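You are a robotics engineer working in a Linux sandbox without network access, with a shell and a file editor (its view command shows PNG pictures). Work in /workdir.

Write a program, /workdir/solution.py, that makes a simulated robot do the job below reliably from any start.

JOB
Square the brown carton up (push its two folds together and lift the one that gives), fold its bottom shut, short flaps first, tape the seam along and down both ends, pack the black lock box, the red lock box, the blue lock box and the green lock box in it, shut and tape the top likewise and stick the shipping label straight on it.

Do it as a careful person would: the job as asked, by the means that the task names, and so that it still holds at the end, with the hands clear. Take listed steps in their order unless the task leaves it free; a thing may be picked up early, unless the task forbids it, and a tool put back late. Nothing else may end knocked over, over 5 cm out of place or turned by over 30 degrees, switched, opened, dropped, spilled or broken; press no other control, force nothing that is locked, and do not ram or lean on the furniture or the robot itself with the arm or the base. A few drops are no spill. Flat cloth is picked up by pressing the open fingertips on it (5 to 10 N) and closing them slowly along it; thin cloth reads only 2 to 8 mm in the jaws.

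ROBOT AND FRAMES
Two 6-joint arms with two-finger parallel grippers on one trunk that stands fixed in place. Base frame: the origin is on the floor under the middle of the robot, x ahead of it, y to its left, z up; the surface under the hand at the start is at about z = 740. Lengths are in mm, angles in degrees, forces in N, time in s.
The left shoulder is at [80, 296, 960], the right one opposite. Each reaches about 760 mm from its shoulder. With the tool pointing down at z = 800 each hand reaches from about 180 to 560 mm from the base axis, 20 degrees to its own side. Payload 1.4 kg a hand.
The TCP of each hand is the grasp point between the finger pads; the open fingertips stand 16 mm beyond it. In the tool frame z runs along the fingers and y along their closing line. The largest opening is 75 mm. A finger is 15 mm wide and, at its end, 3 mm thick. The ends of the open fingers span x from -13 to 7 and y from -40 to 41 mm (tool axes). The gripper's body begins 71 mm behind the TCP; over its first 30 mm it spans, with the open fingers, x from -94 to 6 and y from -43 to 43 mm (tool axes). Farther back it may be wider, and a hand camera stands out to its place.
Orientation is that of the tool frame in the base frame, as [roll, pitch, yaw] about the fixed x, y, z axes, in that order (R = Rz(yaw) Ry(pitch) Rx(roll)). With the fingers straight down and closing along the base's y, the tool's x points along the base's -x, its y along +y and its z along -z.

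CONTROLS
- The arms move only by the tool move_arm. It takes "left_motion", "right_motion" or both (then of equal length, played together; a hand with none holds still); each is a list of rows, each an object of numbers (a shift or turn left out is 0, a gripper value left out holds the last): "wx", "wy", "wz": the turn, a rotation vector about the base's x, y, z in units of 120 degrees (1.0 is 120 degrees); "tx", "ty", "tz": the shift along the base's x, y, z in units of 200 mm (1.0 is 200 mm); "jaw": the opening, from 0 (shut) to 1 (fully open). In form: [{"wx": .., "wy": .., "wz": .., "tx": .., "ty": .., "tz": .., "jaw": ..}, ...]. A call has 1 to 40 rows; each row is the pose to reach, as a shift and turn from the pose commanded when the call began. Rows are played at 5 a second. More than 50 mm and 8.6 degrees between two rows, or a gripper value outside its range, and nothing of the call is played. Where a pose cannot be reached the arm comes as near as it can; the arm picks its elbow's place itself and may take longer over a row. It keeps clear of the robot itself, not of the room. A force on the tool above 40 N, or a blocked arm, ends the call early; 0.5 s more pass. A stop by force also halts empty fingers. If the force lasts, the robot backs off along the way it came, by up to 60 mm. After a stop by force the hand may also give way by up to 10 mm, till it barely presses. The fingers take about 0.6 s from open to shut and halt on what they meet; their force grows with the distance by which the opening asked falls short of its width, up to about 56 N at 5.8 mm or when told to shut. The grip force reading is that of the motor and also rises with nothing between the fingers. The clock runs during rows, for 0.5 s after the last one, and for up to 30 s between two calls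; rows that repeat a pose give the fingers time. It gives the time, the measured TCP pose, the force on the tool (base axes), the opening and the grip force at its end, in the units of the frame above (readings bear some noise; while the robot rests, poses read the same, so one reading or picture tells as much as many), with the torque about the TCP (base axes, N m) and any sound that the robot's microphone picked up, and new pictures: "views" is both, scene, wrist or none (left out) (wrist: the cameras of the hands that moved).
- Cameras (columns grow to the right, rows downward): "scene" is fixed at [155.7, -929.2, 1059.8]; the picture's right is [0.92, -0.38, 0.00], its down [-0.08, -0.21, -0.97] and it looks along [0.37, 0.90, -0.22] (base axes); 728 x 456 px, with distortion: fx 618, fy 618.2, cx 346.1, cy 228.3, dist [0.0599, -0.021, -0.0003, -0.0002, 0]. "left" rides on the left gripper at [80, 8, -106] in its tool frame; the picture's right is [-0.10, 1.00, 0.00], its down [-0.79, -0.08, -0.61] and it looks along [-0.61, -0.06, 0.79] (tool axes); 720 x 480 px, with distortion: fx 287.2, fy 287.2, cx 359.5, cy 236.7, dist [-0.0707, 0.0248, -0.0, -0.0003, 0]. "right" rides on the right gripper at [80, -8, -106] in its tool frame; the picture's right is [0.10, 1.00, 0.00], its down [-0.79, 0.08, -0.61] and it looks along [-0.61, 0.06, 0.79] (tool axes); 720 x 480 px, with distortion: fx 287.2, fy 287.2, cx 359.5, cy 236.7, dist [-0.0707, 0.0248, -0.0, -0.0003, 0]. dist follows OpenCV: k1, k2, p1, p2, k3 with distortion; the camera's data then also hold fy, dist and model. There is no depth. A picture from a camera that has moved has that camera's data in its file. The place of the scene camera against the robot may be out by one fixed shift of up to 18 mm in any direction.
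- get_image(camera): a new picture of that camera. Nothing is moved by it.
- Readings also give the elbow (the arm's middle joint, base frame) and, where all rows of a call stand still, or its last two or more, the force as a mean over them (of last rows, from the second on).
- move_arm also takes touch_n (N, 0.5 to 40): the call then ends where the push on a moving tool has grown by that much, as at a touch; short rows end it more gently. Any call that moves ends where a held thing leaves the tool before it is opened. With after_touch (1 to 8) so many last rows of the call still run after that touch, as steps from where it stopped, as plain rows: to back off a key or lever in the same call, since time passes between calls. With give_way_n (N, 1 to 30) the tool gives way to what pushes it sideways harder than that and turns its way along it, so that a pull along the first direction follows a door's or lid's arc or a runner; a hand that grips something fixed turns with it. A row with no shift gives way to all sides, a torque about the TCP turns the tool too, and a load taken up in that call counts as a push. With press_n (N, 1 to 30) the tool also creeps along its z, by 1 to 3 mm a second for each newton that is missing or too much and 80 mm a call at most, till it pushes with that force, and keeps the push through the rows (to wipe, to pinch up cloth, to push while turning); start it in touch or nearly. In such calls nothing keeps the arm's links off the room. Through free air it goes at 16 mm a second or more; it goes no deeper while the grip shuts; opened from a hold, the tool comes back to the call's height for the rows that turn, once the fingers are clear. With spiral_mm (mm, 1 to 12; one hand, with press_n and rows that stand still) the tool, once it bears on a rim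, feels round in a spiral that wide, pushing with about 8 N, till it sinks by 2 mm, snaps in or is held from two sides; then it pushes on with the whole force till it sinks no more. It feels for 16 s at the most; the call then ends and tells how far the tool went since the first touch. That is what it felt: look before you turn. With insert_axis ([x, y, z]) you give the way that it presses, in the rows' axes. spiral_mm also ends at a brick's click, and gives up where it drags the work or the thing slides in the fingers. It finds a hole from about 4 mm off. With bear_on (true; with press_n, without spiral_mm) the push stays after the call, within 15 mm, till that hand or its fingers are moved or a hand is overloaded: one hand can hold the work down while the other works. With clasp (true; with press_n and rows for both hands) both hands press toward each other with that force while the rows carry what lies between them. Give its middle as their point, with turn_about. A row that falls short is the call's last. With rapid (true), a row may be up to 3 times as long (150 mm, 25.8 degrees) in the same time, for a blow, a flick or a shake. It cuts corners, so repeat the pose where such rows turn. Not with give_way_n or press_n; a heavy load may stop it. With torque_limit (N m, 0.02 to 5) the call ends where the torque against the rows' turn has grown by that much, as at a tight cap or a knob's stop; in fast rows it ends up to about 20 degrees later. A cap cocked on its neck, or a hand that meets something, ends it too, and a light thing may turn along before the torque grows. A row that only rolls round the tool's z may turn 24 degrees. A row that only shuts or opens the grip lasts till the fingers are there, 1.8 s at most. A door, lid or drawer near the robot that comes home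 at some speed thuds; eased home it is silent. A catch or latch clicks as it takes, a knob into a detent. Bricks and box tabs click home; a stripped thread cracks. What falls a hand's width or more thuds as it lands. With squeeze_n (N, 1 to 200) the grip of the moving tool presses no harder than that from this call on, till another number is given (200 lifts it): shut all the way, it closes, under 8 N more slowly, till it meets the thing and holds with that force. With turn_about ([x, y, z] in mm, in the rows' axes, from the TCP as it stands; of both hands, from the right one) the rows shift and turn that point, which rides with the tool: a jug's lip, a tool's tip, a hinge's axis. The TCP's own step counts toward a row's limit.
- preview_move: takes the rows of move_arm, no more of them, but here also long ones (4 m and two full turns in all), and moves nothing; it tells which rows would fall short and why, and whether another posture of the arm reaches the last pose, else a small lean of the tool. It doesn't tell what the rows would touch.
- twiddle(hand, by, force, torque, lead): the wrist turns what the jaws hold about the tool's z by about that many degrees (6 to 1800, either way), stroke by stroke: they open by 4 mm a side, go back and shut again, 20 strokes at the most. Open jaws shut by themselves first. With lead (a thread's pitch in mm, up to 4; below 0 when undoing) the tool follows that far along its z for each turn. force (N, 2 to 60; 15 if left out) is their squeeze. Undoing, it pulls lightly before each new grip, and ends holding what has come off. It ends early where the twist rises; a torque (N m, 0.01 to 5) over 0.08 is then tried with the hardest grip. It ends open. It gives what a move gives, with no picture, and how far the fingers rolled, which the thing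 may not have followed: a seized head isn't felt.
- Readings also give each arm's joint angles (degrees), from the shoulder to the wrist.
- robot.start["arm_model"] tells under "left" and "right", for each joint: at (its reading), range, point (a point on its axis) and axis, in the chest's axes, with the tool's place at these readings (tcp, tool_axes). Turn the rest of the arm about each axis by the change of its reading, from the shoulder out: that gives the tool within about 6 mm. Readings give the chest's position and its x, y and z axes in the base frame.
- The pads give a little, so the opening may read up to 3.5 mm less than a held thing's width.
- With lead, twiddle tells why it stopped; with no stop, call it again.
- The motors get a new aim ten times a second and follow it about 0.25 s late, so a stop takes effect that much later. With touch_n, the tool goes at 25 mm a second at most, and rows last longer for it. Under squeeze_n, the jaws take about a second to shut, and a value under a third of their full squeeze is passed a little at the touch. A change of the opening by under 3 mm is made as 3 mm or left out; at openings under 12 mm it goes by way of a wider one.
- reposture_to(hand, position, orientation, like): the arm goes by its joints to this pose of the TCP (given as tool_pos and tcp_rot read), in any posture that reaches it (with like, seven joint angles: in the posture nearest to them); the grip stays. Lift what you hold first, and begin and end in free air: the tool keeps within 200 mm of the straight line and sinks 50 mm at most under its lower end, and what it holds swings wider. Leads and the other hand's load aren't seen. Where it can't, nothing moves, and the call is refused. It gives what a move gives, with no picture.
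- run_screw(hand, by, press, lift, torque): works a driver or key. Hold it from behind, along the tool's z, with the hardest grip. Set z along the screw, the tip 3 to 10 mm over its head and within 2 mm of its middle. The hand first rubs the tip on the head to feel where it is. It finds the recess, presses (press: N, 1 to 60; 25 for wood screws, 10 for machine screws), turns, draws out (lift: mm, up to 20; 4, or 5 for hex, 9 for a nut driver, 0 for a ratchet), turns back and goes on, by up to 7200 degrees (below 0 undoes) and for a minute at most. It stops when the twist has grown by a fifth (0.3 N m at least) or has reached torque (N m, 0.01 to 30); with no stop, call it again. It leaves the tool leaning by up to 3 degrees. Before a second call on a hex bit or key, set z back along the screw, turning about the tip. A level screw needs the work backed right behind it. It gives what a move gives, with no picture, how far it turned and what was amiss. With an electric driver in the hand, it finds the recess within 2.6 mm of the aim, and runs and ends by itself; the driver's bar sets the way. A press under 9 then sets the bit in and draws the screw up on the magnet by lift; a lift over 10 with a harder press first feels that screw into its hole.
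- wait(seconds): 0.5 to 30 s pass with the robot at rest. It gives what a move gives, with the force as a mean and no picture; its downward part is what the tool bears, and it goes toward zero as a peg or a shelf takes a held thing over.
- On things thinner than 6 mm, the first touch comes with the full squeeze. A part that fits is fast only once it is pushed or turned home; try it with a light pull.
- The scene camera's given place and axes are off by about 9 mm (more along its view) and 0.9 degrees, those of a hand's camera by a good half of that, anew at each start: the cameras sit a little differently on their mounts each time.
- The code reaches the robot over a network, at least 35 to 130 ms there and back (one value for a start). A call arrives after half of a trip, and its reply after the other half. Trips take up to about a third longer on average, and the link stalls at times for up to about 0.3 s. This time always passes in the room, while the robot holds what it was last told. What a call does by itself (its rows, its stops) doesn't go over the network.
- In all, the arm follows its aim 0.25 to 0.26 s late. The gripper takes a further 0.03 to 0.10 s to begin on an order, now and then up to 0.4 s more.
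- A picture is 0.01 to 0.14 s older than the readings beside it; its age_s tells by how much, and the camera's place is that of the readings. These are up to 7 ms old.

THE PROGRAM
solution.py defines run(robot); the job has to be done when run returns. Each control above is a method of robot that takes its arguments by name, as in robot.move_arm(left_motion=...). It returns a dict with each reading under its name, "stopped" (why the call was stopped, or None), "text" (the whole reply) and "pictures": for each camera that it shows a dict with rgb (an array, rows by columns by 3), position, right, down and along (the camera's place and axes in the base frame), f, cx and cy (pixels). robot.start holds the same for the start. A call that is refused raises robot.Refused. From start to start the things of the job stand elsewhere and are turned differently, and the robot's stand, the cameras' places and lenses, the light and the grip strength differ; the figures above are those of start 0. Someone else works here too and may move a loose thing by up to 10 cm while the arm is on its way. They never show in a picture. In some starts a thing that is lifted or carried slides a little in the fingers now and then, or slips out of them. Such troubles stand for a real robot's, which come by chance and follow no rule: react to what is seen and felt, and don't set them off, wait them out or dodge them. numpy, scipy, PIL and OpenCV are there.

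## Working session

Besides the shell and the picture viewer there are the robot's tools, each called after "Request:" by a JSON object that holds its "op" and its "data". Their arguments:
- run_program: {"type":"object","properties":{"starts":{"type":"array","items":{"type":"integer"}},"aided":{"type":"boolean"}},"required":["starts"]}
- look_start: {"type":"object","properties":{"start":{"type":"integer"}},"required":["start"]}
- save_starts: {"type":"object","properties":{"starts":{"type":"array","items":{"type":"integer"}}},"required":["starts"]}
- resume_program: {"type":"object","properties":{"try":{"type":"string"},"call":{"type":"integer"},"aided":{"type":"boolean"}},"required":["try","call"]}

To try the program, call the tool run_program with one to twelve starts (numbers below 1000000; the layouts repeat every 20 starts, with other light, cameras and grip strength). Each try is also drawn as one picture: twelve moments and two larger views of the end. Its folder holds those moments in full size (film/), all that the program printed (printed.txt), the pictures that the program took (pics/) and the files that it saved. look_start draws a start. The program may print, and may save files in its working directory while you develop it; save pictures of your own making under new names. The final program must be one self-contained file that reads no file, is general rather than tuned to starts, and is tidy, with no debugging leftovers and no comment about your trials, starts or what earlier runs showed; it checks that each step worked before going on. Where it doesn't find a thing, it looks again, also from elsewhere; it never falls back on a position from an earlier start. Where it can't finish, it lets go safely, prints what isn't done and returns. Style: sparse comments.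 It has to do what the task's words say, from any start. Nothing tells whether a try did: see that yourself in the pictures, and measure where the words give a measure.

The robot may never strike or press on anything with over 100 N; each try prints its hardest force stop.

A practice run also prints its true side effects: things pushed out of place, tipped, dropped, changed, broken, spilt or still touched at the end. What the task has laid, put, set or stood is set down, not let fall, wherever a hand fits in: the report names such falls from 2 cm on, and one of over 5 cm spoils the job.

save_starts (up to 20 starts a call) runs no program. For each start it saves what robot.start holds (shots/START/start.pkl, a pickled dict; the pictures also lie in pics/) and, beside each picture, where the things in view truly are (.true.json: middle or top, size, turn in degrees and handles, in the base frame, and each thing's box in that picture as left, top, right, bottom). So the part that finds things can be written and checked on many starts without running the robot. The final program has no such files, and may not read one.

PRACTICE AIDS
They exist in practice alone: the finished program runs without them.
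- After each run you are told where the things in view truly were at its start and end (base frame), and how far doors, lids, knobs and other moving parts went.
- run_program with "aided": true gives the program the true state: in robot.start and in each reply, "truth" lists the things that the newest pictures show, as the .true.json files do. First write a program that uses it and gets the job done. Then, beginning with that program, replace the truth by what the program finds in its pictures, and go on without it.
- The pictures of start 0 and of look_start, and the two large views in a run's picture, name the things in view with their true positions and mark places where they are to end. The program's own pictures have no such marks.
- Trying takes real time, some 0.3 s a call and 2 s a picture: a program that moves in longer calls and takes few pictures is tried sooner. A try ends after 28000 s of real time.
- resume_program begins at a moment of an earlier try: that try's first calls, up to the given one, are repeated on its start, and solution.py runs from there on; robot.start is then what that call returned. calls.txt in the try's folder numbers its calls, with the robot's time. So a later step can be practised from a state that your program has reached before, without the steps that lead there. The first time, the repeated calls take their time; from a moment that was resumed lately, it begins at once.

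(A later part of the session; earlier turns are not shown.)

```bash
cd /workdir/dev; cat find.py boxes.py
```

```text
LONG, WIDE, TALL, FLAP, CARD = 223., 153., 91., 75., 3.5
SIDES, WORK_YAW = (0, 90, 180, 270), 39
OPEN, SHUT = (0, 0, 0, 0), (90, 90, 90, 90)


def carton_pose(x, y, yaw, height=None):
    """The middle of the carton's walls, z toward the end that is worked on: standing, or (no height) lying with that end toward the robot."""
    if height is None:
        return pose([x, y, TABLE + (WIDE + CARD) / 2], turn(Z, yaw) @ turn(Y, -90))
    return pose([x, y, TABLE + height], turn(Z, yaw))


def flap_pose(side, angle):
    """A flap's frame in the carton's: origin on its crease, z toward its edge, x outward. Side is the wall's bearing."""
    across, up = (WIDE / 2, TALL / 2) if side % 180 == 0 else (LONG / 2, TALL / 2 - CARD)
    return pose(R=turn(Z, side)) @ pose([across, 0, up], turn(-Y, angle))


def outline(below):
    return np.transpose(combinations([-WIDE / 2 - 2, WIDE / 2 + 2], [-LONG / 2 - 2, LONG / 2 + 2], [-TALL / 2 - below, TALL / 2 + FLAP]))


def carton_blocks(K, flaps, below):
    blocks = {'carton inside': block(K, [-WIDE / 2, -LONG / 2, -TALL / 2 - below], [WIDE / 2, LONG / 2, TALL / 2])}
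    for side, angle in zip(SIDES, flaps):
        half = (LONG if side % 180 == 0 else WIDE) / 2
        blocks[f'carton wall {side}'] = block(K @ flap_pose(side, 0), [-2, -half, -TALL - below], [2, half, 0])
        blocks[f'carton flap {side:03}'] = block(K @ flap_pose(side, angle), [-2, 2 - half, 0], [2, half - 2, FLAP])
    return blocks


def carton_shape(lying, below, shut=False):
    """Values: x, y, yaw, how far the walls are out of square, and the angles of the four flaps."""
    def faces(p):
        c, s = np.cos(np.radians(p[3])), np.sin(np.radians(p[3]))
        out = []
        for side, angle in zip(SIDES, p[4:]):
            half, F = (LONG if side % 180 == 0 else WIDE) / 2, flap_pose(side, 0)
            low = F[2, 3] + TALL / 2 + below - CARD * (side % 180 > 0 and below == FLAP)
            out += [apply(F, rectangle(-low, 0, -half - 1.5, half + 1.5, CARD / 2)[:, ::-1]),
                    apply(flap_pose(side, angle), rectangle(0, FLAP, 2 - half, half - 2, CARD / 2 * shut)[:, ::-1])]
        K = shifted(carton_pose(*p[:3]), (c - 1) * WIDE / 2 * Z) if lying else carton_pose(*p[:3], TALL / 2 + below)
        return apply(K, np.array(out) @ np.array([[c, s, 0], Y, Z]))
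    return Shape(faces, [like_card], 12, [30, 30, 15, 15 if lying else 3 if below == FLAP else .5] + [2 if shut else 12] * 4)


LOOKS = ((330, 330, 1010, 0, 12, 0, 0), (300, 400, 1000, 40, 15, 0, 0), (330, 300, 980, -50, 20, 0, 0), (400, 330, 950, -75, 40, 0, 0),
         (380, 200, 930, -17, 5, 0, 100), (430, 200, 980, -20, 30, -25, 0), (500, 100, 940, -24, 45, 0, 90), (380, 60, 960, -30, 20, 10, 0),
         (320, 120, 1030, -10, 30, 0, 0), (420, 120, 960, 35, 25, 0, 0), (370, 40, 920, -40, 5, 0, -100), (480, 40, 940, -32, 45, 0, -90),
         (330, 240, 920, 0, 25, -30, 0), (370, 440, 990, 25, 5, 0, 0), (190, 530, 1020, 55, 2, 0, 0))
BOX = np.array([95., 56., 36.])
COLOURS = ('black', 'red', 'blue', 'green')


class Seeing(Body):
    """Knows where the things are, and looks for them."""

    def __init__(self, robot):
        super().__init__(robot)
        self.carton, self.taped, self.packed = None, 0, []

    def seen(self, past_load=True):
        views = [self.view(h) for h in HANDS if h in self.reply.get('pictures', {})]
        for view in views:
            arm, other = self.arms[view.hand], self.other(view.hand)
            view.hide_balls(*other.balls(other.now))
            if past_load:
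                view.hide_balls(apply(arm.now, arm.held[:, :3]), arm.held[:, 3] + 6)
        return views

    def sweep(self, looks):
        views = []
        for i in range(len(looks)):
            goals = {}
            for h, k in (('right', i), ('left', (i + len(looks) // 2) % len(looks))):
                x, y, z, yaw, tilt, side, roll = looks[k]
                s = SIDE[h]
                T = pose([60, 300 * s, 0], turn(Z, -s * np.arange(0, 81, 4))) @ pose([x - 60, (y - 300) * s, z], facing(yaw * s, tilt, side * s, roll * s))
                goals[h] = T[np.argmax(block_gap(*self.arms[h].balls(T, 0), *self.blocks['wall']) > 5)]
            self.travel(**goals, hold=2, jaw={h: 0 for h in HANDS}, views='wrist')
            views += self.seen()
        return views

    def survey(self):
        """Pictures of the table from many sides, which also tell how the arms truly stand."""
        self.blocks['unknown'] = block(pose(), [-500, -900, 0], [900, 900, TABLE + 110])
        self.blocks['wall'] = block(pose(), [-500, 410, 0], [1500, 900, 2000])
        views = self.seen()
        for looks in (LOOKS, np.add(LOOKS, [-25, 10, -10, 8, 5, 0, 0])[::2]):
            views += self.sweep(looks)
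            missing = self.take_stock(views) if calibrate(views, self.arms) else ['table']
            if not missing:
                del self.blocks['unknown']
                self.find_gun()
                self.home = self.gun
                return views
        raise Failed('not found: ' + ', '.join(missing))

    def take_stock(self, views):
        def found(shape, z, middle, span, turns, least, count=1):
            plan = Plan(views, TABLE + z)
            fits = [shape.fit([plan], p) for p in shape.search([plan], np.array(middle, float), span, turns, count)]
            return [p for p, share, length in sorted(fits, key=lambda f: f[2]) if share > least], plan

        self.top = table_outline(Plan(views, TABLE, 3.))
        corners = cv2.approxPolyDP(self.top, 15, True)[:, 0].astype(float)
        for a, b in zip(corners, np.roll(corners, -1, 0)):
            if norm(b - a) > 200 and abs(wrap(bearing(b - a) - 160)) < 45:
                self.blocks['wall'] = block(place([*a, bearing(b - a)]), [-1500, -500, 0], [1500, -8, 2000])
        self.boxes, self.label, self.flat, self.gun = {}, None, None, None
        for p in found(LABEL_TOP, 75, [540, 80, -90], (320, 400), np.arange(-90, 90, 7.5), .85, 2)[0]:
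            self.put_label(place(p))
        places, plan = found(BOX_TOP, 36, [480, 60, 0], (340, 420), np.arange(0, 180, 7.5), .85, 8)
        for p in places:
            if self.label is None or norm(p[:2] - self.label[:2, 3]) > 75:
                self.put_box(box_colour([plan], place(p)), place(p))
        for p in found(FLAT_CARTON, 10, [420, -80, 0], 240, np.arange(-90, 90, 5), .65)[0]:
            self.put_flat(place(p))
        for p in found(GUN, 52, [350, -400, 0], (350, 300), np.arange(-90, 90, 6), .4, 2)[0]:
            self.put_gun(place(p))
        some = [v for v in views if v.hand == 'right'][::2]
        p, share, length = LEAFLET.fit(views, LEAFLET.search(some, np.array([680, -320, -110.]), (250, 330), np.arange(-60, 61, 6))[0])
        if share > .4:
            self.blocks['leaflet'] = block(place(p) @ pose(-98 * Y, turn(X, -30)), [-212, 0, -5], [212, 150, 302])
            self.leaflet = place(p)  # dev
        things = {'label': self.label, 'carton': self.flat, 'tape gun': self.gun, **{c + ' box': self.boxes.get(c) for c in COLOURS}}
        return [name for name, F in things.items() if F is None]

    def on_table(self, P):
        """How far inside the table's edge these points lie."""
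        corners = self.top[:, 0].astype(float)
        inward = unit(np.roll(corners, -1, 0) - corners) @ [[0, 1], [-1, 0]]
        return (P[..., :2] @ inward.T - (corners * inward).sum(1)).min(-1)

    def watch(self, target, hands=HANDS, far=330., rise=55., swing=0.):
        """Pictures of a point, each from as near to the wanted distance and direction as there is room."""
        azimuth, height, roll, out = combinations(np.arange(-60, 61, 15), np.arange(35, 86, 10), np.arange(-60, 61, 20), [.7, .85, 1, 1.2])
        line, goals = turn(-Y, 17) @ Z, {}
        for h in hands:
            other, toward = self.other(h), bearing(target - [60, 300 * SIDE[h], 0])
            R = facing(toward + azimuth, 73 - height) @ turn(line, roll)
            T = pose(target, R) @ pose(-far * out[:, None] * line - [80, 8 * SIDE[h], -106])
            bonus = -np.abs(height - rise) / 3 - np.abs(azimuth - swing * SIDE[h]) / 8 - np.abs(roll) / 10 - 20 * np.abs(out - 1)
            with other.supposing(q=other.joints(goals[other.hand]) if goals else other.q):
                goals.update({h: T[i] for score, i in self.ranked(h, T[:, None], (), None, bonus, False, 40, 40)[:1]})
        if not goals:
            return []
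        self.travel(**goals, hold=2, views='wrist')
        return self.seen()

    def find(self, name, target, spot, views=(), hands=HANDS, far=330., wide=None):
        """What spot makes of the given pictures or of new ones from several sides; failing that, what wide makes of the table all round."""
        around = [target + 200 * heading(a) for a in range(0, 360, 60)]
        looks = [(spot, None)] + [(spot, (target, hands, far + more, *side)) for more, *side in ((0, 55), (70, 70, 30), (100, 45, -30))]
        for spot, look in looks + [(wide, (p, HANDS, far + 70, 65)) for p in around if wide and self.on_table(p) > 0]:
            views = self.watch(*look) if look else views
            for some in [views] * bool(views) + [[view] for view in views] * (len(views) > 1):
                found = spot(some)
                if found is not None:
                    return found
        raise Failed(f'the {name} cannot be found')

    def find_flat(self, views=()):
        """Like the other finders: true where the thing is still near the place that it was known at."""
        C, spot = self.flat, lambda views: FLAT_CARTON.spot(views, placing(self.flat), (.75, 450), 150, np.arange(-84, 85, 6))
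        self.put_flat(place(self.find('flat carton', apply(C, -75 * Y), spot, views, far=380.)))
        return near(C, self.flat, 12, 4)

    def find_box(self, colour, views=(), hands=HANDS):
        def spot(views, span=130):
            return BOX_TOP.spot(views, placing(B), (.8, 130), span, np.arange(-90, 90, 7.5), lambda p: box_colour(views, place(p)) == colour)

        B = self.boxes[colour]
        self.put_box(colour, place(self.find(colour + ' box', apply(B, 36 * Z), spot, views, hands, wide=lambda views: spot(views, 340))))
        return near(B, self.boxes[colour], 12, 8)

    def find_gun(self, views=()):
        def spot(views, span=130):
            fits = []
            for shape, rest, least in rests:
                p = shape.spot(views, placing(F), (least, 300), span, np.arange(-180, 180, 6), lambda p: self.on_table(p) > -20)
                if p is not None:
                    p, share, length = shape.fit(views, p)
                    fits.append((share ** 3 * length, place(p) @ rest))
                    if share > .88 and near(F, fits[-1][1], 130, 20):
                        break
            return max(fits, key=lambda f: f[0])[1] if fits else None

        F = self.gun
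        rests = sorted(GUN_RESTS, key=lambda r: -r[1][2, :3] @ F[2, :3])
        if not (views and rests[0][0].stays(views, placing(F @ inv(rests[0][1])))):
            self.put_gun(self.find('tape gun', apply(F, [-30, 0, 30]), spot, (), ('right',), 300., lambda views: spot(views, 340)))
        return near(F, self.gun, 10, 5)

    @property
    def overturned(self):
        return self.gun[2, 2] < -.5

    @property
    def lying(self):
        return self.carton[2, 2] < .5

    @property
    def shut(self):
        return min(self.flaps.values()) > 80

    @property
    def carton_place(self):
        return np.array([*self.carton[:2, 3], bearing(self.carton[:3, 1]) - 90])

    def put_fitted(self, p, lying, below):
        if not lying and abs(wrap(p[2] - WORK_YAW)) > 90:
            p = np.r_[p[:2], p[2] + 180, p[3], np.roll(p[4:], 2)]
        self.shear = p[3]
        self.put_carton(carton_pose(*p[:3], None if lying else TALL / 2 + below), p[4:], below)

    def find_carton(self, views=(), hands=HANDS):
        K, guess = self.carton, [*self.carton_place, self.shear, *self.flaps.values()]
        shape = carton_shape(self.lying, self.below, self.shut)
        self.shape = shape  # dev
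        if not (views and shape.stays(views, guess)):
            p = self.find('carton', K[:3, 3], lambda views: shape.spot(views, guess, (.6, 400)), (), hands, 380.)
            self.put_fitted(p, self.lying, self.below)
        return near(K, self.carton, 10, 4)

    def inspect_carton(self):
        """Finds the carton however it may have come to rest and however its flaps stand."""
        below = 2 if self.taped else FLAP
        postures = [(self.lying, self.below, self.flaps.values())] + [(False, below, flaps) for flaps in (OPEN, (0, 70, 0, 70), (45, 80, 45, 80))]
        postures += [] if self.packed else [(True, below, OPEN), (False, FLAP, SHUT)]
        merit = lambda fit: fit[1] ** 2 * fit[2]

        def spot(views):
            fits = []
            for lying, below, flaps in postures:
                shape = carton_shape(lying, below, min(flaps) > 80)
                p = shape.spot(views, [*self.carton_place, 0, *flaps], (.3, 300), 140)
                fits += [] if p is None else [(*shape.fit(views, p), lying, below)]
            best = max(fits, key=merit, default=(None, 0))
            for k in range(4, 8) if fits else ():
                tries = [np.where(np.arange(8) == k, angle, best[0]) for angle in (0, 22, 45, 68, 90)]
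                best = max([best] + [(*carton_shape(*best[3:], min(p[4:]) > 80).fit(views, p), *best[3:]) for p in tries], key=merit)
            print('   inspect', self.count, [(round(f[1], 2), round(f[2])) for f in fits], best)  # dev
            return best if best[1] > .6 else None

        p, share, length, lying, below = self.find('carton', self.carton[:3, 3], spot, far=400.)
        self.put_fitted(p, lying, below)
        self.state()  # dev

    def arrive(self, goals, find, **options):
        """Travels to the goals and looks from there whether the thing to be handled is still in its place."""
        self.travel(**goals, hold=2, views='wrist', **options)
        if not find(self.seen()):
            return False
        away = {h: T for h, T in goals.items() if not near(self.arms[h].goal, T, 5, 5)}
        if away:
            self.travel(**away, hold=2, views='wrist', **options)
        return True

    def put_box(self, colour, B):
        self.boxes[colour] = B
        self.blocks[colour] = block(B, BOX * [-.5, -.5, 0], BOX * [.5, .5, 1])

    def put_gun(self, F):
        self.gun = F
        self.blocks['gun roll'] = block(F, [-19, -47, 0], [89, 61, 58])
        self.blocks['gun handle'] = block(F, [-153, -31, 0], [0, -7, 48])
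        self.blocks['gun head'] = block(F, [60, -64, 0], [154, -20, 58])

    def put_label(self, F):
        self.label = F
        self.blocks['feeder'] = block(F, [-60, -33, 0], [60, 86, 75])
        self.blocks['label'] = block(F, [-38, -57, 72], [38, 57, 76])

    def put_flat(self, C):
        self.flat = C
        self.blocks['carton'] = block(C, [-122, -262, 0], [122, 112, 13])

    def put_carton(self, K, flaps=OPEN, below=FLAP):
        for colour in self.packed:
            self.put_box(colour, K @ inv(self.carton) @ self.boxes[colour])
        self.carton, self.flaps, self.below = K, dict(zip(SIDES, flaps)), below
        self.blocks.pop('carton', None)
        self.blocks.update(carton_blocks(K, flaps, below))


BOX_MASS, FLAT_PLACE = .2, np.array([465., -90, 0])
BOX_BALLS = np.array([[x, y, 18, 18] for x in (-30, 0, 30) for y in (-10, 10)] +
                     [[x, y, z, 5] for x in (-43, 0, 43) for y in (-23.5, 23.5) for z in (5, 31)])
BOX_TOUCHES = np.array([[*(heading(a) + s * heading(a + 90)) * BOX / 2 + 18 * Z, *heading(a)] for a in SIDES for s in (-.7, 0, .7)])


def box_grip(lean, offset, way_round=0, depth=17):
    """The tool in a box's frame, its fingers on the long sides."""
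    lean, offset, way_round, depth = np.broadcast_arrays(lean, offset, way_round, depth)
    return pose(R=turn(Z, way_round)) @ tip_at(np.stack([offset, 0 * offset, BOX[2] - depth], -1), turn(-Y, lean) @ axes(-Z, x=X))


LEAN, OFFSET, WAY_ROUND, ASKEW = combinations(np.arange(-60, 61, 10), [-20, 0, 20], [0, 180], np.arange(-24, 25, 8))
BOX_GRIPS = box_grip(LEAN, OFFSET, WAY_ROUND, 20)


def over(T):
    """Short ways down to these tool poses."""
    return np.stack([shifted(T @ pose(-35 * Z), 25 * Z), shifted(T, 24 * Z), T], -3)


def askew(side):
    return pose(18 * Z, turn(X, side)) @ pose(-18 * Z)


class Boxes(Seeing):
    """Finds room on the table and moves the lock boxes."""

    def room_for(self, F, lo, hi, skip):
        """How far a footprint at the places F stays from the other things."""
        P = apply(F[..., None, :, :], ring(rectangle(lo[0], hi[0], lo[1], hi[1], 12), 10))
        return np.min([block_gap(P, 0, *b) for name, b in self.blocks.items() if not name.startswith(('table', *skip))], 0)

    def besides(self, thing):
        return [b for name, b in self.blocks.items() if not name.startswith(('table', thing, *self.packed))]

    def box_gap(self, B, blocks):
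        P = apply(B[..., None, :, :], BOX_BALLS[:, :3])
        return np.min([block_gap(P, BOX_BALLS[:, 3], *b) for b in blocks], 0)

    def choose_work_place(self):
        """Where the carton is to stand, and what has to stay free for it."""
        x, y, yaw = combinations([410, 425, 440], np.arange(-165, -84, 10), [WORK_YAW])
        F = pose(np.c_[x, y, 0 * x + TABLE], turn(Z, yaw))
        skip = ('carton', 'platform', *COLOURS)
        room = np.minimum(self.room_for(F, [-90, -120], [155, 120], skip), 50) + np.minimum(self.room_for(F, [-30, -200], [30, 0], (*skip, 'gun')), 50)
        edge = self.on_table(apply(F[:, None], rectangle(-90, 90, -115, 115))).min(1)
        self.work = F[np.argmax(room + np.minimum(edge, 20) * 3 - np.hypot(x - 425, y + 135) / 3)]
        self.zone = block(self.work, [-95, -125, 0], [155, 125, 36])
        print('work', placing(self.work), room.max(), edge.max())  # dev
        self.make_room([self.zone], [block(place(FLAT_PLACE), [-190, -275, 0], [135, 125, 36])])

    def make_room(self, blocks, spare=()):
        for colour in sorted(set(COLOURS) - set(self.packed), key=lambda c: self.box_gap(self.boxes[c], blocks)):
            if self.box_gap(self.boxes[colour], blocks) < 5:
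                self.move_box(colour, self.free_places(colour, [*blocks, *spare]))

    def free_places(self, colour, avoid=(), grip=None):
        """Places for a box on the table, best first; with a grip, those at which the right hand can take it so."""
        x, y, yaw = combinations(np.arange(235, 690, 25), np.arange(-385, 400, 25), np.arange(0, 360 if grip is not None else 180, 20))
        B = pose(np.c_[x, y, 0 * x + TABLE], turn(Z, yaw))
        room = self.box_gap(B, [self.zone, *avoid, *self.besides(colour)])
        sides = self.box_gap(B[:, None] @ pose([[0, 30, 0], [0, -30, 0]]), self.besides(colour)).min(1)
        usable = (room > 18) & (sides > 0) & (self.on_table(B[:, :3, 3]) > 60)
        B, bonus = B[usable], np.minimum(room, 50)[usable] / 10
        if grip is None:
            handy = [np.abs(norm(B[:, :2, 3] - [60, 300 * SIDE[h]], axis=1) - 380) / 40 + np.abs(B[:, 1, 3] - 150) / 60 - bonus for h in HANDS]
            return B[np.transpose([np.argsort(cost)[:160:4] for cost in handy]).ravel()]
        return B[[i for score, i in self.right_holds(colour, B @ grip, bonus + np.minimum(B[:, 1, 3], 0) / 25)[:120:2]]]

    def right_holds(self, colour, T, bonus, most=15):
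        """Ranks tool poses at which the right hand is to take a box while the left arm stands aside."""
        free = np.flatnonzero(self.clearance('left', RESTS['left'][:4], (), None, True) > 15)
        with self.left.supposing(q=self.left.joints(RESTS['left'][free.max(initial=0)])):
            return self.ranked('right', over(T), (colour, 'table'), 75, bonus, False, most)

    def hold_box(self, h, grip):
        self.grip = grip
        self.arms[h].hold(grip, BOX_BALLS, 18 * Z, BOX_MASS)

    def take_box(self, h, colour, grip, side=0):
        """False where the box is no longer where it was, or is missed."""
        arm, above = self.arms[h], over(self.boxes[colour] @ askew(side) @ grip)[0]
        if not self.arrive({h: above}, lambda views: self.find_box(colour, views), jaw={h: 75}):
            return False
        B, share, length = BOX_TOP.carried([v for v in self.seen() if v.hand == h], self.boxes[colour], [8, 8, 5, .1, .1, 3], np.zeros((1, 6)))
        print('   close', (B - self.boxes[colour])[:3, 3], round(share, 2), round(length))  # dev
        way = over((B if share > .8 and length > 200 else self.boxes[colour]) @ askew(side) @ grip)
        if arm.room(way).min() < 1:
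            return False
        self.go(**{h: way[1:]}, speed=60, hold=1)
        if norm(arm.lag) < 12:
            self.stay(h, jaw={h: 0}, hold=4, squeeze_n=20)
        if not 51 < arm.width < 59 + abs(side) / 2.5:
            self.stay(h, jaw={h: 75}, hold=2)
            self.go(**{h: way[1::-1]}, speed=70)
            return False
        del self.blocks[colour]
        self.carrying = colour
        self.hold_box(h, grip)
        self.go(**{h: way[1::-1]}, speed=70, hold=1, views='wrist')
        self.check_box(h)
        return True

    def check_box(self, h):
        """Looks how the box sits in the fingers."""
        arm = self.arms[h]
        if arm.width < 45:
            raise Failed(f'the {self.carrying} box has left the fingers')
        B, slips = arm.now @ inv(self.grip), [[x, 0, z, 0, 0, 0] for x in (0, -8, 8) for z in (0, -6)]
        seen, share, length = BOX_TOP.carried(self.seen(False), B, [10, 1.5, 5, 1.5, 6, 1.5], slips)
        print('   in hand', self.carrying, (inv(B) @ seen)[:3, 3], rotvec((inv(B) @ seen)[:3, :3]), round(share, 2), round(length))  # dev
        if share > .8 and length > 100:
            along = B @ pose(apply(inv(B) @ seen, 36 * Z) * X)
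            self.hold_box(h, inv(along if near(along @ pose(36 * Z), seen @ pose(36 * Z), 5, 6) else seen) @ arm.now)
        self.show_box(h, self.carrying)  # dev

    def holds(self, h, colour, B, count=200):
        """The grips by which a hand can take a box that lies at B, best first."""
        ease = -np.abs(ASKEW) - np.abs(LEAN) / 15 - np.abs(OFFSET) / 10
        return self.ranked(h, over(B @ askew(ASKEW) @ BOX_GRIPS), (colour, 'table'), 75, ease, False, 8, count)

    def plan_move(self, colour, places):
        options = []
        for h in HANDS:
            found = self.holds(h, colour, self.boxes[colour])
            if not found or not len(places):
                continue
            score, i = np.array(found[:40]).T
            k, j = combinations(np.arange(len(i)), np.arange(2 * len(places)))
            i, goals = i.astype(int)[k], places[j // 2] @ pose(R=turn(Z, 180. * (j % 2)))
            options += [(s, h, BOX_GRIPS[i[n]], ASKEW[i[n]], goals[n])
                        for s, n in self.ranked(h, over(goals @ BOX_GRIPS[i]), (colour, 'table'), 70, score[k] - j / 24, False, count=20)[:1]]
        return max(options, key=lambda o: o[0], default=None)

    def plan_nudge(self, name, F, middle, balls, touches, lengths, worth, least):
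        """The push or pull with shut fingers, at one of the touches (point, way out), that leaves the thing at F at the place of most worth."""
        P, middle, points, options = apply(F, balls[:, :3]), apply(F, middle), apply(F, touches[:, :3]), []
        gyration, top = .66 * np.sqrt(((points - middle)[:, :2] ** 2).sum(1).mean()), (P[:, 2] + balls[:, 3]).max() - 6
        azimuth, tilt, roll = combinations(np.arange(-120, 121, 20), np.arange(-20, 61, 10), [0, 90, -90])
        R = facing(azimuth, tilt, 0, roll)
        for k, length in zip(*combinations(np.arange(len(points)), lengths)):
            out = heading(bearing(F[:3, :3] @ touches[k, 3:]))
            lever = np.cross(out, points[k] - middle)[2] / gyration
            slide = length / 4 / (1 + lever ** 2)
            step = pose(middle - slide * out, turn(Z, np.degrees(slide * lever / gyration))) @ pose(-middle)
            moves = np.array([np.linalg.matrix_power(step, n) for n in (0, 0, 1, 2, 3, 4, 4, 4)])
            moved = apply(moves[:, None], P)
            gaps = np.min([block_gap(moved, balls[:, 3], *b) for b in self.besides(name)], 0)
            value = worth(moves[-1] @ F) if gaps.min() > min(gaps[0], 5) - 1 and self.on_table(apply(moves[-1], middle)) > 60 else least
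            overhang = (top - points[k, 2]) * np.maximum(R[:, :, 2] @ out / -R[:, 2, 2], 0)
            tips = points[k] + (overhang[:, None] + [20, 20, 10, 10, 10, 10, 24, 24])[..., None] * out + np.outer([50, 0, 0, 0, 0, 0, 0, 50], Z)
            for h in HANDS if value > least else ():
                ways = tip_at(apply(moves, tips), R[:, None])
                i = np.flatnonzero(self.arms[h].room(ways[:, [0, 1, 6]]).min(1) > 2)
                i = i[ball_gap(*self.arms[h].balls(ways[i][:, [0, 1, 6]], 0), moved[[0, 1, 6]], balls[:, 3]).min(1) > 2]
                options += [(value + score, h, ways[i[j]], moves[-1] @ F)
                            for score, j in self.ranked(h, ways[i], (name,), 0, -(np.abs(tilt) / 10 + overhang / 5)[i], False, 8, 1)[:1]]
        print('nudge', name, placing(F), len(options), [(o[0], o[1], placing(o[3])) for o in sorted(options, key=lambda o: -o[0])[:1]])  # dev
        return max(options, key=lambda o: o[0])[1:] if options else None

    def nudge(self, plan, put, find):
        h, way, goal = plan
        if self.arrive({h: way[0]}, find, jaw={h: 0}):
            self.go(**{h: way[1]}, speed=60)
            self.go(**{h: way[2:6]}, speed=30, push={h: unit(way[5, :3, 3] - way[4, :3, 3])}, hold=1)
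            self.go(**{h: way[6:]}, speed=60, push={h: 0 * Z})
            put(goal)
            find()

    def nudge_box(self, colour):
        """Pushes a box that the fingers cannot take as it lies to where they can. False where no push does that."""
        worth = lambda B: max([score for h in HANDS for score, i in self.holds(h, colour, B, 1)], default=-99)
        plan = self.plan_nudge(colour, self.boxes[colour], 18 * Z, BOX_BALLS, BOX_TOUCHES, [25, 50], worth, -99)
        if plan:
            self.nudge(plan, partial(self.put_box, colour), partial(self.find_box, colour))
        return bool(plan)

    def move_box(self, colour, places):
        """Sets a box down at one of these places, the earlier the better. False where it cannot be done."""
        for attempt in range(5):
            self.park(*HANDS)
            plan = self.plan_move(colour, places)
            if plan is None:
                if not (len(places) and self.nudge_box(colour)):
                    break
                continue
            score, h, grip, side, goal = plan
            print('move', colour, h, score, side, placing(goal))  # dev
            if self.take_box(h, colour, grip, side):
                self.set_box(h, goal)
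                return True
        return False

    def set_box(self, h, goal):
        colour = self.carrying
        self.travel(**{h: over(goal @ self.grip)[0]}, views='wrist')
        self.check_box(h)
        way = over(goal @ self.grip)
        self.go(**{h: way[1:]}, speed=50, hold=1)
        self.put_box(colour, goal)
        self.release(h, 75)
        self.go(**{h: way[1::-1]}, speed=80, hold=1, views='wrist')
        self.find_box(colour, self.seen())
```

```bash
cd /workdir; cat dev/s.sh dev/show.sh dev/dr.sh dev/e56.py dev/e50.py; G="Trouble|drag|square|pin |walls|skim|STEP" W=190 T=70 dev/s.sh 089 251
```

```text
#!/bin/bash
# s.sh run starts...: compact logs
cd /workdir; r=$1; shift
for s in "$@"; do echo "== $s"; sed -E 's/^(#[0-9]+) t=.* (heard: .*|stopped: .{0,70}).*$/\1 \2/; s/bb=90 fb=90 lb=90 rb=90//; s/([0-9]\.[0-9][0-9])[0-9]{3,}/\1/g; s/\. / /g; s/\.\]/]/g; s/ +/ /g; s/\[ /[/g; s/ \]/]/g; s/ lock box//; s/brown carton/flat/; s/blue tape gun/gun/' runs/${r}_start$s/out.txt | grep -v "^resumed" | grep -E "${G:-.}" | cut -c1-${W:-170} | tail -n ${T:-200}; tail -n 3 runs/${r}_start$s/printed.txt | cut -c1-200; done
#!/bin/bash
# show.sh run first last: log lines between two call numbers
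awk -v a="$2" -v b="$3" '{n=-1} /^#[0-9]+ /{n=substr($1,2)+0} /^ +(MOVED |found |box |gun |label )?[0-9]+ /{n=($1+0>0)?$1+0:$2+0} /^STEP/{n=$(NF-2)+0} n>=0{c=n} c>=a && c<=b {print}' /workdir/runs/$1/out.txt | sed -E 's/([0-9]\.[0-9][0-9])[0-9]{3,}/\1/g; s/\. / /g; s/\.\]/]/g; s/ +/ /g; s/\[ /[/g; s/ \]/]/g; s/[fblr]b=90 //g; s/ stops so far.*//; s/ t=[0-9.]+ \([0-9]+\)//' | grep -E "${G:-.}" | cut -c1-${W:-220}
#!/bin/bash
# dr.sh call code run...: dry runs, two at a time
cd /workdir; n=$1; code=$2; shift; shift
printf '%s\n' "$@" | xargs -P 2 -I{} sh -c "timeout 270 python3 dev/dry.py {} $n \"$code\" > /tmp/dry_{}.txt 2>&1"
for r in "$@"; do echo == $r; sed -E 's/([0-9]\.[0-9])[0-9]{4,}/\1/g; s/ +/ /g; s/\[ /[/g; s/\. / /g' /tmp/dry_$r.txt | grep -v "^resumed\|^walls\|in hand" | cut -c1-${W:-150}; done


SRC = ('085_start247', None)


def main(g):
    g.quiet = True
    for h in HANDS:
        g.aim_anew(h)
    g.recover()
    g.do(4, 5)


SRC = (None, None)


def main(g):
    g.do()
== 251
skim right 1.0 1.34
walls [535.4 -36.3 -47.5 27.2 0 2.7 -11.8 0] 0.38 669.75 2.09
square [510.5 -57.4 -46.8] [(15.575, 33)] [(15.0, 136)] 50.575
skim left 1.6 3.69
pin 4.5 1.6 2.7 [-117.7 37.6 4.3]
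skim right 0.8 5.07
walls [535.4 -36.5 -47.4 26.8 0 2.6 -11.7 0] 0.37 654.26 2.19
square [511 -57 -46.9] [(15.575, 33)] [(15.0, 136)] 50.575
skim left 1.1 4.22
pin 4.5 1.1 3.7 [-116.7 38.8 4.8]
skim right 1.0 5.13
walls [535.2 -34.6 -47.9 28 0 2.6 -9.4 0] 0.38 679.31 2.0
Trouble with squaring the carton up: the carton cannot be squared up
STEP 2 squaring the carton up 286 753.5 73
square [510.6 -56.5 -46.9] [(13.74, 105)] [(14.78, 111)] 48.18
square [464.9 -13.3 -6.9] [(13.74, 105)] [(14.78, 111)] 47.77
square [452.9 -13.3 -6.9] [(14.78, 19)] [(14.78, 111)] 48.00
square [464.9 -13.3 -6.9] [(13.74, 105)] [(14.78, 111)] 47.77
square [464.9 -13.3 -6.9] [(13.74, 105)] [(14.78, 111)] 47.77
square [464.9 -13.3 -6.9] [(13.74, 105)] [(14.78, 111)] 47.77
drag [510.6 -54.2 -46.5] [464.9 -13.3 -6.9] right 14.94 -80 0 0 -75
square [508.8 -55.9 -46.4] [(13.74, 105)] [(14.78, 111)] 48.18
square [462.8 -13.1 -6.4] [(14.78, 19)] [(14.78, 111)] 47.71
square [450.8 -13.1 -6.4] [(14.78, 19)] [(14.78, 111)] 48.00
square [462.8 -13.1 -6.4] [(14.78, 19)] [(14.78, 111)] 47.71
square [462.8 -13.1 -6.4] [(14.78, 19)] [(14.78, 111)] 47.71
square [462.8 -13.1 -6.4] [(14.78, 19)] [(14.78, 111)] 47.71
square [462.8 -13.1 -6.4] [(14.78, 19)] [(14.78, 111)] 47.71
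drag [510.1 -55.3 -46.3] [462.8 -13.1 -6.4] right 14.94 -80 0 0 -75
square [504 -44.7 -40.3] [(13.74, 105)] [(14.78, 111)] 47.89
skim left 3.1 5.62
pin 4.5 3.1 2.5 [-115.7 36.9 5.6]
skim right 0.8 2.72
Trouble with squaring the carton up: stopped in row 5 (left hand): the force on the tool passed its limit at 40 N (the readings are from after the stop); the commanded pose is now the measur
STEP 2 squaring the carton up 329 842.0 82
square [507.8 -47.4 -40.4] [(14.73, 97)] [(14.10, 86)] 48.84
square [392.8 -40.7 45.5] [] [(12.71, 161)] -999
square [459.1 -18.6 5.5] [(13.41, 106)] [(14.10, 86)] 47.52
square [447.1 -18.6 5.5] [(14.45, 19)] [(14.10, 86)] 48.55
square [459.1 -18.6 5.5] [(13.41, 106)] [(14.10, 86)] 47.52
square [459.1 -18.6 5.5] [(13.41, 106)] [(14.10, 86)] 47.52
square [459.1 -18.6 5.5] [(13.41, 106)] [(14.10, 86)] 47.52
square [459.1 -18.6 5.5] [(13.41, 106)] [(14.10, 86)] 47.52
Trouble with squaring the carton up: the flat carton is out of reach
STEP 2 squaring the carton up 340 872.9 88
square [465 -106.4 135.5] [] [] -999
square [462.8 133 85.5] [(12.05, 9)] [] -999
square [462.9 99.9 95.5] [(5.42, 4)] [] -999
square [482.9 79.9 95.5] [] [] -999
square [465.3 47.1 105.5] [] [] -999
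square [465.3 67.1 105.5] [] [] -999
square [485.3 67.1 105.5] [] [] -999
square [485.3 47.1 105.5] [] [] -999
square [505.3 47.1 105.5] [] [] -999
square [465.3 87.1 105.5] [] [] -999
square [449.9 14.8 115.5] [] [] -999
Trouble with squaring the carton up: no room to square the carton up
STEP 2 squaring the carton up 346 881.7 89
square [465 -106.4 135.5] [] [] -999
square [462.8 133 85.5] [(11.19, 18)] [] -999
square [462.9 99.9 95.5] [(1.58, 5)] [] -999
square [482.9 79.9 95.5] [] [] -999
square [465.3 47.1 105.5] [] [] -999
square [465.3 67.1 105.5] [] [] -999
square [485.3 67.1 105.5] [] [] -999
square [485.3 47.1 105.5] [] [] -999
square [505.3 47.1 105.5] [] [] -999
square [465.3 87.1 105.5] [] [] -999
square [449.9 14.8 115.5] [] [] -999
Trouble with squaring the carton up: no room to square the carton up
```

```bash
cd /workdir; cat dev/rig.py
```

```text
import pickle, time, copy, threading, os
np.set_printoptions(precision=1, suppress=True, linewidth=200, legacy='1.25')
_out = open('out.txt', 'a', buffering=1)
_print = print
LIMIT = [1500]


def _watch():
    while time.process_time() < LIMIT[0]:
        time.sleep(5)
    _print('watchdog', flush=True)
    os._exit(3)


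threading.Thread(target=_watch, daemon=True).start()


def print(*a, **k):
    _print(*a, file=_out)


class Dev:
    """Logging and resuming."""
    quiet = False

    def resume(self, src=None, cal=None):
        self.log, self.shots = [], {}
        if src and os.path.exists(f'/workdir/runs/{src}/log2.pkl'):
            self.log = [l for l in pickle.load(open(f'/workdir/runs/{src}/log2.pkl', 'rb')) if l['reply']['time'] <= self.reply['time'] + .01]
            for h in HANDS:
                self.arms[h].__dict__.update(copy.deepcopy(self.log[-1]['arms'][h]))
            self.__dict__.update(copy.deepcopy(self.log[-1].get('memo', {})))
            self.count = self.log[-1]['n']
        elif src:
            old = [l for l in pickle.load(open(f'/workdir/runs/{src}/log.pkl', 'rb')) if l[2]['time'] <= self.reply['time'] + .01]
            self.count = old[-1][0]
            for h in HANDS:
                arm = self.arms[h]
                arm.aim = old[-1][1][h]
                arm.lead = ik(h, arm.aim)[0] - arm.q
        else:
            self.count = 0
        if cal:
            for h, p in pickle.load(open(f'/workdir/dev/{cal}.pkl', 'rb')).items():
                self.arms[h].par = p
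        Body.take(self, self.reply)
        self.blocks.update(FURNITURE)
        self.__dict__.setdefault('known', {}).update({t['name']: t for t in self.reply.get('truth', [])})
        self.t0 = time.time()
        print('resumed', self.count, self.reply['time'])
        return self

    def take(self, reply):
        before = {h: self.arms[h].read for h in HANDS}
        Body.take(self, reply)
        self.count += 1
        for t in reply.get('truth', []):
            was = self.__dict__.setdefault('known', {}).get(t['name'])
            if was and 'pivot' not in t and 'inside' not in t['name'] and norm(np.subtract(t['centre'], was['centre'])) > 9 and not any(s in t['name'] for s in (str(self.carrying), 'label' * (self.left.load is not None) or '?')):
                print('   MOVED', self.count, t['name'], np.subtract(t['centre'], was['centre']), round(wrap(t.get('yaw', 0) - was.get('yaw', 0))), t.get('tilt'))
        self.__dict__.setdefault('known', {}).update({t['name']: t for t in reply.get('truth', [])})
        extra = [k + ': ' + str(v) for k, v in reply.items() if v and not any(s in k for s in (
            'tool_pos', 'tcp_rot', 'force', 'torque', 'width', 'joint', 'elbow', 'chest', 'text', 'time', 'truth', 'pictures'))]
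        s = f"#{self.count} t={reply['time']} ({time.time() - self.t0:.0f})"
        for h, a in self.arms.items():
            if apart(before[h], a.read)[0] > .25 or np.any(a.push):
                p = apply(a.now, a.point)
                s += f" | {h[0]} {p} err {p - apply(a.goal, a.point)} F {a.exerted()} w {a.width}"
        if not self.quiet or extra:
            print(s, *extra)
        memo = {k: v for k, v in self.__dict__.items() if k in getattr(self, 'MEMO', ())}
        self.log.append({'n': self.count, 'arms': {h: copy.deepcopy(a.__dict__) for h, a in self.arms.items()}, 'memo': copy.deepcopy(memo),
                         'reply': {k: v for k, v in reply.items() if k not in ('pictures', 'text')}})
        for h in reply.get('pictures') or {}:
            if h in HANDS:
                self.shots[self.count, h] = {k: v for k, v in self.view(h).__dict__.items() if k not in ('rgb', 'free')} | {'width': self.arms[h].width}
                cv2.imwrite(f'c{self.count:03d}_{h}.png', reply['pictures'][h]['rgb'][..., 2::-1])
            else:
                cv2.imwrite(f'c{self.count:03d}_{h}.png', reply['pictures'][h]['rgb'][..., 2::-1])

    def save(self):
        pickle.dump(self.log, open('log2.pkl', 'wb'))
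        pickle.dump(self.shots, open('shots.pkl', 'wb'))

    def truth(self):
        return {t['name'].replace('brown carton ', ''): t for t in self.reply.get('truth', [])}

    def carton_true(self, end='bottom'):
        T, P, Q = self.truth(), [], []
        s = 1 if end == 'bottom' else -1
        for n, t in T.items():
            w = n.split()
            if n == 'brown carton':
                P.append([-76.5, 0, 0]); Q.append(t['centre'])
            elif 'pivot' in t and w[0] in ('front', 'back', 'left', 'right'):
                c = {'front': [-76.5, 0, 46], 'back': [76.5, 0, 46], 'left': [0, 111.5, 42], 'right': [0, -111.5, 42]}[w[0]]
                P.append([c[0], c[1], c[2] * {'wall': 0, 'bottom': 1, 'top': -1}[w[1]]]); Q.append(t['centre' if w[1] == 'wall' else 'pivot'])
        if len(P) < 3:
            return None
        P, Q = np.array(P, float) * [s, 1, s], np.array(Q, float)
        R = Rotation.align_vectors(Q - Q.mean(0), P - P.mean(0))[0].as_matrix()
        return pose(Q.mean(0) - R @ P.mean(0), R)

    def state(self, *a):
        T, K = self.truth(), self.carton_true()
        print('    ', *a, K is not None and f"K {K[:3, 3]} yaw {bearing(K[:3, 1]) - 90:.1f}" + (f" z {K[:3, 2].round(2).tolist()}" if abs(K[2, 2]) < .9995 else ''),
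              *[''.join(w[0] for w in k.split()[:2]) + '=' + str(round(t['now'])) for k, t in sorted(T.items()) if 'now' in t and (abs(t['now']) > 2.5 and k not in ('back wall', 'left wall'))])


class Rig(Dev, Packer):
    MEMO = ("seam", "bias", "trim", "end", "grip", "flaps", "below", 'carton', 'blocks', 'gun', 'boxes', 'label', 'notes', 'start', 'known', 'top', 'flat', 'shear',
            'leaflet', 'home', 'work', 'gauge', 'rest', 'todo', 'packed', 'zone', 'carrying', 'gun_used', 'stage', 'seat', 'sounds', 'labelled', 'taped')
    first, last = 0, 99

    def do(self, first=0, last=99):
        self.first, self.last, self.quiet = first, last, True
        self.taped = max(self.taped, (first > 4) + (first > 7))
        self.work_through()

    def survey(self):
        super().survey()
        self.frame()
        self.stay('left', 'right')

    def frame(self):
        """Turn and shift from the true frame into the calibrated one, from the things as first found."""
        P, Q = [], []
        for n, F in [(c + ' lock box', B) for c, B in self.boxes.items()] + [('shipping label', self.label), ('brown carton', self.flat), ('blue tape gun', self.gun)]:
            if n in self.known:
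                P.append([*self.known[n]['centre'][:2], 0]); Q.append([*F[:2, 3], 0])
        P, Q = np.array(P), np.array(Q)
        R = turn(Z, rotvec(Rotation.align_vectors(Q - Q.mean(0), P - P.mean(0))[0].as_matrix())[2] * 0 + np.degrees(np.arctan2(np.cross(P - P.mean(0), Q - Q.mean(0))[:, 2].sum(), ((P - P.mean(0)) * (Q - Q.mean(0))).sum())))
        self.gauge = pose(Q.mean(0) - R @ P.mean(0), R)
        print('gauge', round(bearing(R[:, 0]), 2), (Q - P).mean(0)[:2], 'left over', np.abs(apply(self.gauge, P) - Q).max())

    def against(self, name, F, shape, offset=0, period=360):
        t = {t['name']: t for t in self.reply.get('truth', [])}.get(name)
        fits = [(round(f[1], 2), round(f[2])) for f in getattr(shape, 'fits', [])]
        e = t and placing(F) - placing(self.gauge @ place([*t['centre'][:2], t['yaw'] + offset]))
        print('  found', self.count, name, placing(F), fits, 'err', t and np.r_[e[:2], wrap(e[2], period)], (t or {}).get('tilt') or '')

    def find_flat(self, *a, **k):
        r = super().find_flat(*a, **k); self.against('brown carton', self.flat, FLAT_CARTON, 90); return r

    def find_gun(self, *a, **k):
        r = super().find_gun(*a, **k); 'gauge' in self.__dict__ and self.against('blue tape gun', self.gun, GUN_PLATE if self.overturned else GUN); return r

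    def find_box(self, c, *a, **k):
        r = super().find_box(c, *a, **k); self.against(c + ' lock box', self.boxes[c], BOX_TOP, 0, 180); return r

    def find_carton(self, *a, **k):
        r = super().find_carton(*a, **k)
        K, C = self.carton_true('top' if self.below < FLAP else 'bottom'), self.carton
        K = K is not None and self.gauge @ K
        print('  found', self.count, 'carton', C[:3, 3], round(bearing(C[:3, 1]) - 90, 1), 'shear', round(self.shear, 1), np.array(list(self.flaps.values())).round(),
              [(round(f[1], 2), round(f[2])) for f in self.shape.fits], 'err', K is not False and np.r_[(C - K)[:3, 3], wrap(bearing(C[:3, 1]) - bearing(K[:3, 1]), 180)])
        self.state()
        return r

    def show_box(self, h, colour):
        t = self.truth().get(colour + ' lock box')
        B = self.arms[h].now @ inv(self.grip)
        print('   box', self.count, colour, self.arms[h].width, t and ('err', apply(B, 18 * Z) - apply(self.gauge, t['centre']), round(wrap(bearing(B[:3, 0]) - t['yaw'] - bearing(self.gauge[:3, 0]), 180), 1), t['tilt']), 'F', self.arms[h].exerted())

    def show_gun(self, held=True):
        t = self.truth().get('blue tape gun')
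        if not held:
            return print('   flip', self.count, self.right.now[:3, 3], self.right.width, self.reply['right_finger_force'], t and (t['centre'], t['yaw'], t['tilt'], t['foot_top_z']), self.right.exerted())
        F = self.right.now @ inv(self.grip)
        print('   gun', self.count, self.right.width, t and ('err', apply(F, 29 * Z) - apply(self.gauge, t['centre']), round(wrap(bearing(F[:3, 0]) - t['yaw'] - bearing(self.gauge[:3, 0])), 1), t['tilt']), 'F', self.right.exerted())

    def show_label(self):
        t, G = self.truth().get('shipping label'), self.label_place()
        print('   label', self.count, self.left.width, t and (apply(inv(G) @ self.gauge, t['centre']), round(wrap(t['yaw'] + bearing(self.gauge[:3, 0]) - bearing(G[:3, 0]), 180), 1), t['tilt'], np.array(t['foot_top_z']) - G[2, 3]), 'F', self.left.exerted() @ G[:3, :3])

    def show_packed(self):
        K, T = self.carton_true('top'), self.truth()
        at = lambda K, F: np.r_[(inv(K) @ F)[:2, 3], wrap(bearing((inv(K) @ F)[:3, 0]) - 90, 180)]
        K = K is not None and (K if K[:3, 0] @ self.carton[:3, 0] > 0 else K @ pose(R=turn(Z, 180)))
        for c in self.packed:
            t = T.get(c + ' lock box')
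            print('   packed', c, at(self.carton, self.boxes[c]), 'true', t and K is not False and (at(K, place([*t['centre'][:2], t['yaw']])), t['centre'][2], t['tilt']))

    def wall_angle(self):
        return 180 - self.truth()['back wall']['now']


def run(robot):
    g = Rig(robot).resume(*SRC)
    try:
        main(g)
    except Failed as e:
        print('FAILED', e)
    except Exception:
        import traceback
        print(traceback.format_exc())
    finally:
        g.save()
```

```bash
cd /workdir; G="Trouble|drag|pin |walls|skim|STEP|found .* brown|MOVED|stopped" W=150 T=300 dev/s.sh 089 251 | head -75; G="drag|walls|skim r|found .* brown" W=150 T=300 dev/s.sh 089 260
```

```text
== 251
STEP 0 looking the table over 0 0.0 0
STEP 1 making room 17 79.9 26
 MOVED 25 blue [-7 2 -9] 1 0
STEP 2 squaring the carton up 37 131.1 31
 MOVED 45 red [-7 0 -11] 0 0
drag [377 -213.2 -53.5] [454.5 -24.2 -13.3] right 15.0 80 0 0 -75
 MOVED 54 flat [104 159 0] 9 0
drag [480 -51.7 -44.9] [467.4 -31.2 -14.8] right 15.0 100 0 0 -75
 MOVED 65 flat [9 4 0] 2 0
drag [487.6 -44.6 -43] [455 -27.6 -13.3] right 15.0 100 0 0 -75
drag [494.3 -49 -39.9] [458.3 -32.3 -10.1] right 15.0 100 0 0 -75
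drag [494.5 -49.8 -39.8] [458.3 -33.3 -9.9] right 15.0 100 0 0 -75
skim left 1.4 6.96
pin 4.5 1.4 3.1 [-114.6 37.1 4.5]
skim right 0.9 5.54
walls [513.4 -26.5 -40.6 25.1 0 2.4 -8.2 0] 0.36 649.23 2.0
skim left 1.7 5.00
pin 4.5 1.7 2.8 [-113.5 38.6 4.5]
skim right 0.8 2.93
walls [518.8 -29.9 -42 24.5 0 2.4 -9.8 0] 0.36 664.12 2.0
skim left 1.6 6.49
pin 4.5 1.6 2.7 [-115.3 38 4.3]
skim right 0.9 4.50
walls [523.2 -32.1 -43.9 25.3 0 3.4 -10 0] 0.37 669.91 2.0
skim left 1.7 6.94
pin 4.5 1.7 2.6 [-112.8 37.7 4.3]
skim right 0.9 3.48
walls [489.7 -53.1 -47.8 -4.7 0 3.8 5.3 -2.5] 0.40 578.93 2.0
skim left 1.5 4.06
pin 4.5 1.5 3.0 [-114.5 38.1 4.5]
skim right 1.0 3.05
walls [483.5 -65.6 -49.5 -14.9 0 3.1 3.8 0] 0.38 539.34 2.0
skim left 1.5 4.41
pin 4.5 1.5 3.0 [-117.7 38.6 4.5]
skim right 1.1 4.68
walls [490.8 -60.7 -49.4 -9.2 0 2.9 3.5 0] 0.38 522.31 2.09
skim left 1.2 5.41
pin 4.5 1.2 3.4 [-117.9 38.3 4.5]
skim right 1.0 1.34
walls [535.4 -36.3 -47.5 27.2 0 2.7 -11.8 0] 0.38 669.75 2.09
skim left 1.6 3.69
pin 4.5 1.6 2.7 [-117.7 37.6 4.3]
skim right 0.8 5.07
walls [535.4 -36.5 -47.4 26.8 0 2.6 -11.7 0] 0.37 654.26 2.19
skim left 1.1 4.22
pin 4.5 1.1 3.7 [-116.7 38.8 4.8]
skim right 1.0 5.13
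walls [535.2 -34.6 -47.9 28 0 2.6 -9.4 0] 0.38 679.31 2.0
Trouble with squaring the carton up: the carton cannot be squared up
STEP 2 squaring the carton up 286 753.5 73
drag [510.6 -54.2 -46.5] [464.9 -13.3 -6.9] right 14.94 -80 0 0 -75
drag [510.1 -55.3 -46.3] [462.8 -13.1 -6.4] right 14.94 -80 0 0 -75
 MOVED 303 flat [-5 12 0] 6 0
skim left 3.1 5.62
pin 4.5 3.1 2.5 [-115.7 36.9 5.6]
skim right 0.8 2.72
 MOVED 321 flat [59 42 -1] -1 0
 MOVED 321 green [43 34 0] 18 0
#321 stopped: stopped in row 5 (left hand): the force on the tool passed its limit a
Trouble with squaring the carton up: stopped in row 5 (left hand): the force on the tool passed its limit at 40 N (the readings are from after the sto
STEP 2 squaring the carton up 329 842.0 82
Trouble with squaring the carton up: the flat carton is out of reach
STEP 2 squaring the carton up 340 872.9 88
Trouble with squaring the carton up: no room to square the carton up
STEP 2 squaring the carton up 346 881.7 89
Trouble with squaring the carton up: no room to square the carton up
== 260
skim right 0.5 1.74
walls [427.8 -74 -20.6 13.7 0 1.7 -8.1 0] 0.36 684.30 2.0
skim right 0.3 2.83
walls [406 -108.1 -23.9 -16.4 0 3.5 4.3 -6.7] 0.38 544.54 2.0
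skim right 0.4 2.18
walls [439.3 -69.8 -21.3 17.6 0 0.2 -15.3 0] 0.35 638.43 2.0
skim right 0.4 0.77
walls [410.8 -111.2 -26.8 -19.6 2.2 3 3.5 1] 0.40 587.41 2.0
skim right 0.4 1.51
walls [440.2 -90.4 -25.3 0.3 -1.7 -2.2 -13 -1.9] 0.85 1470.09 91.9
```

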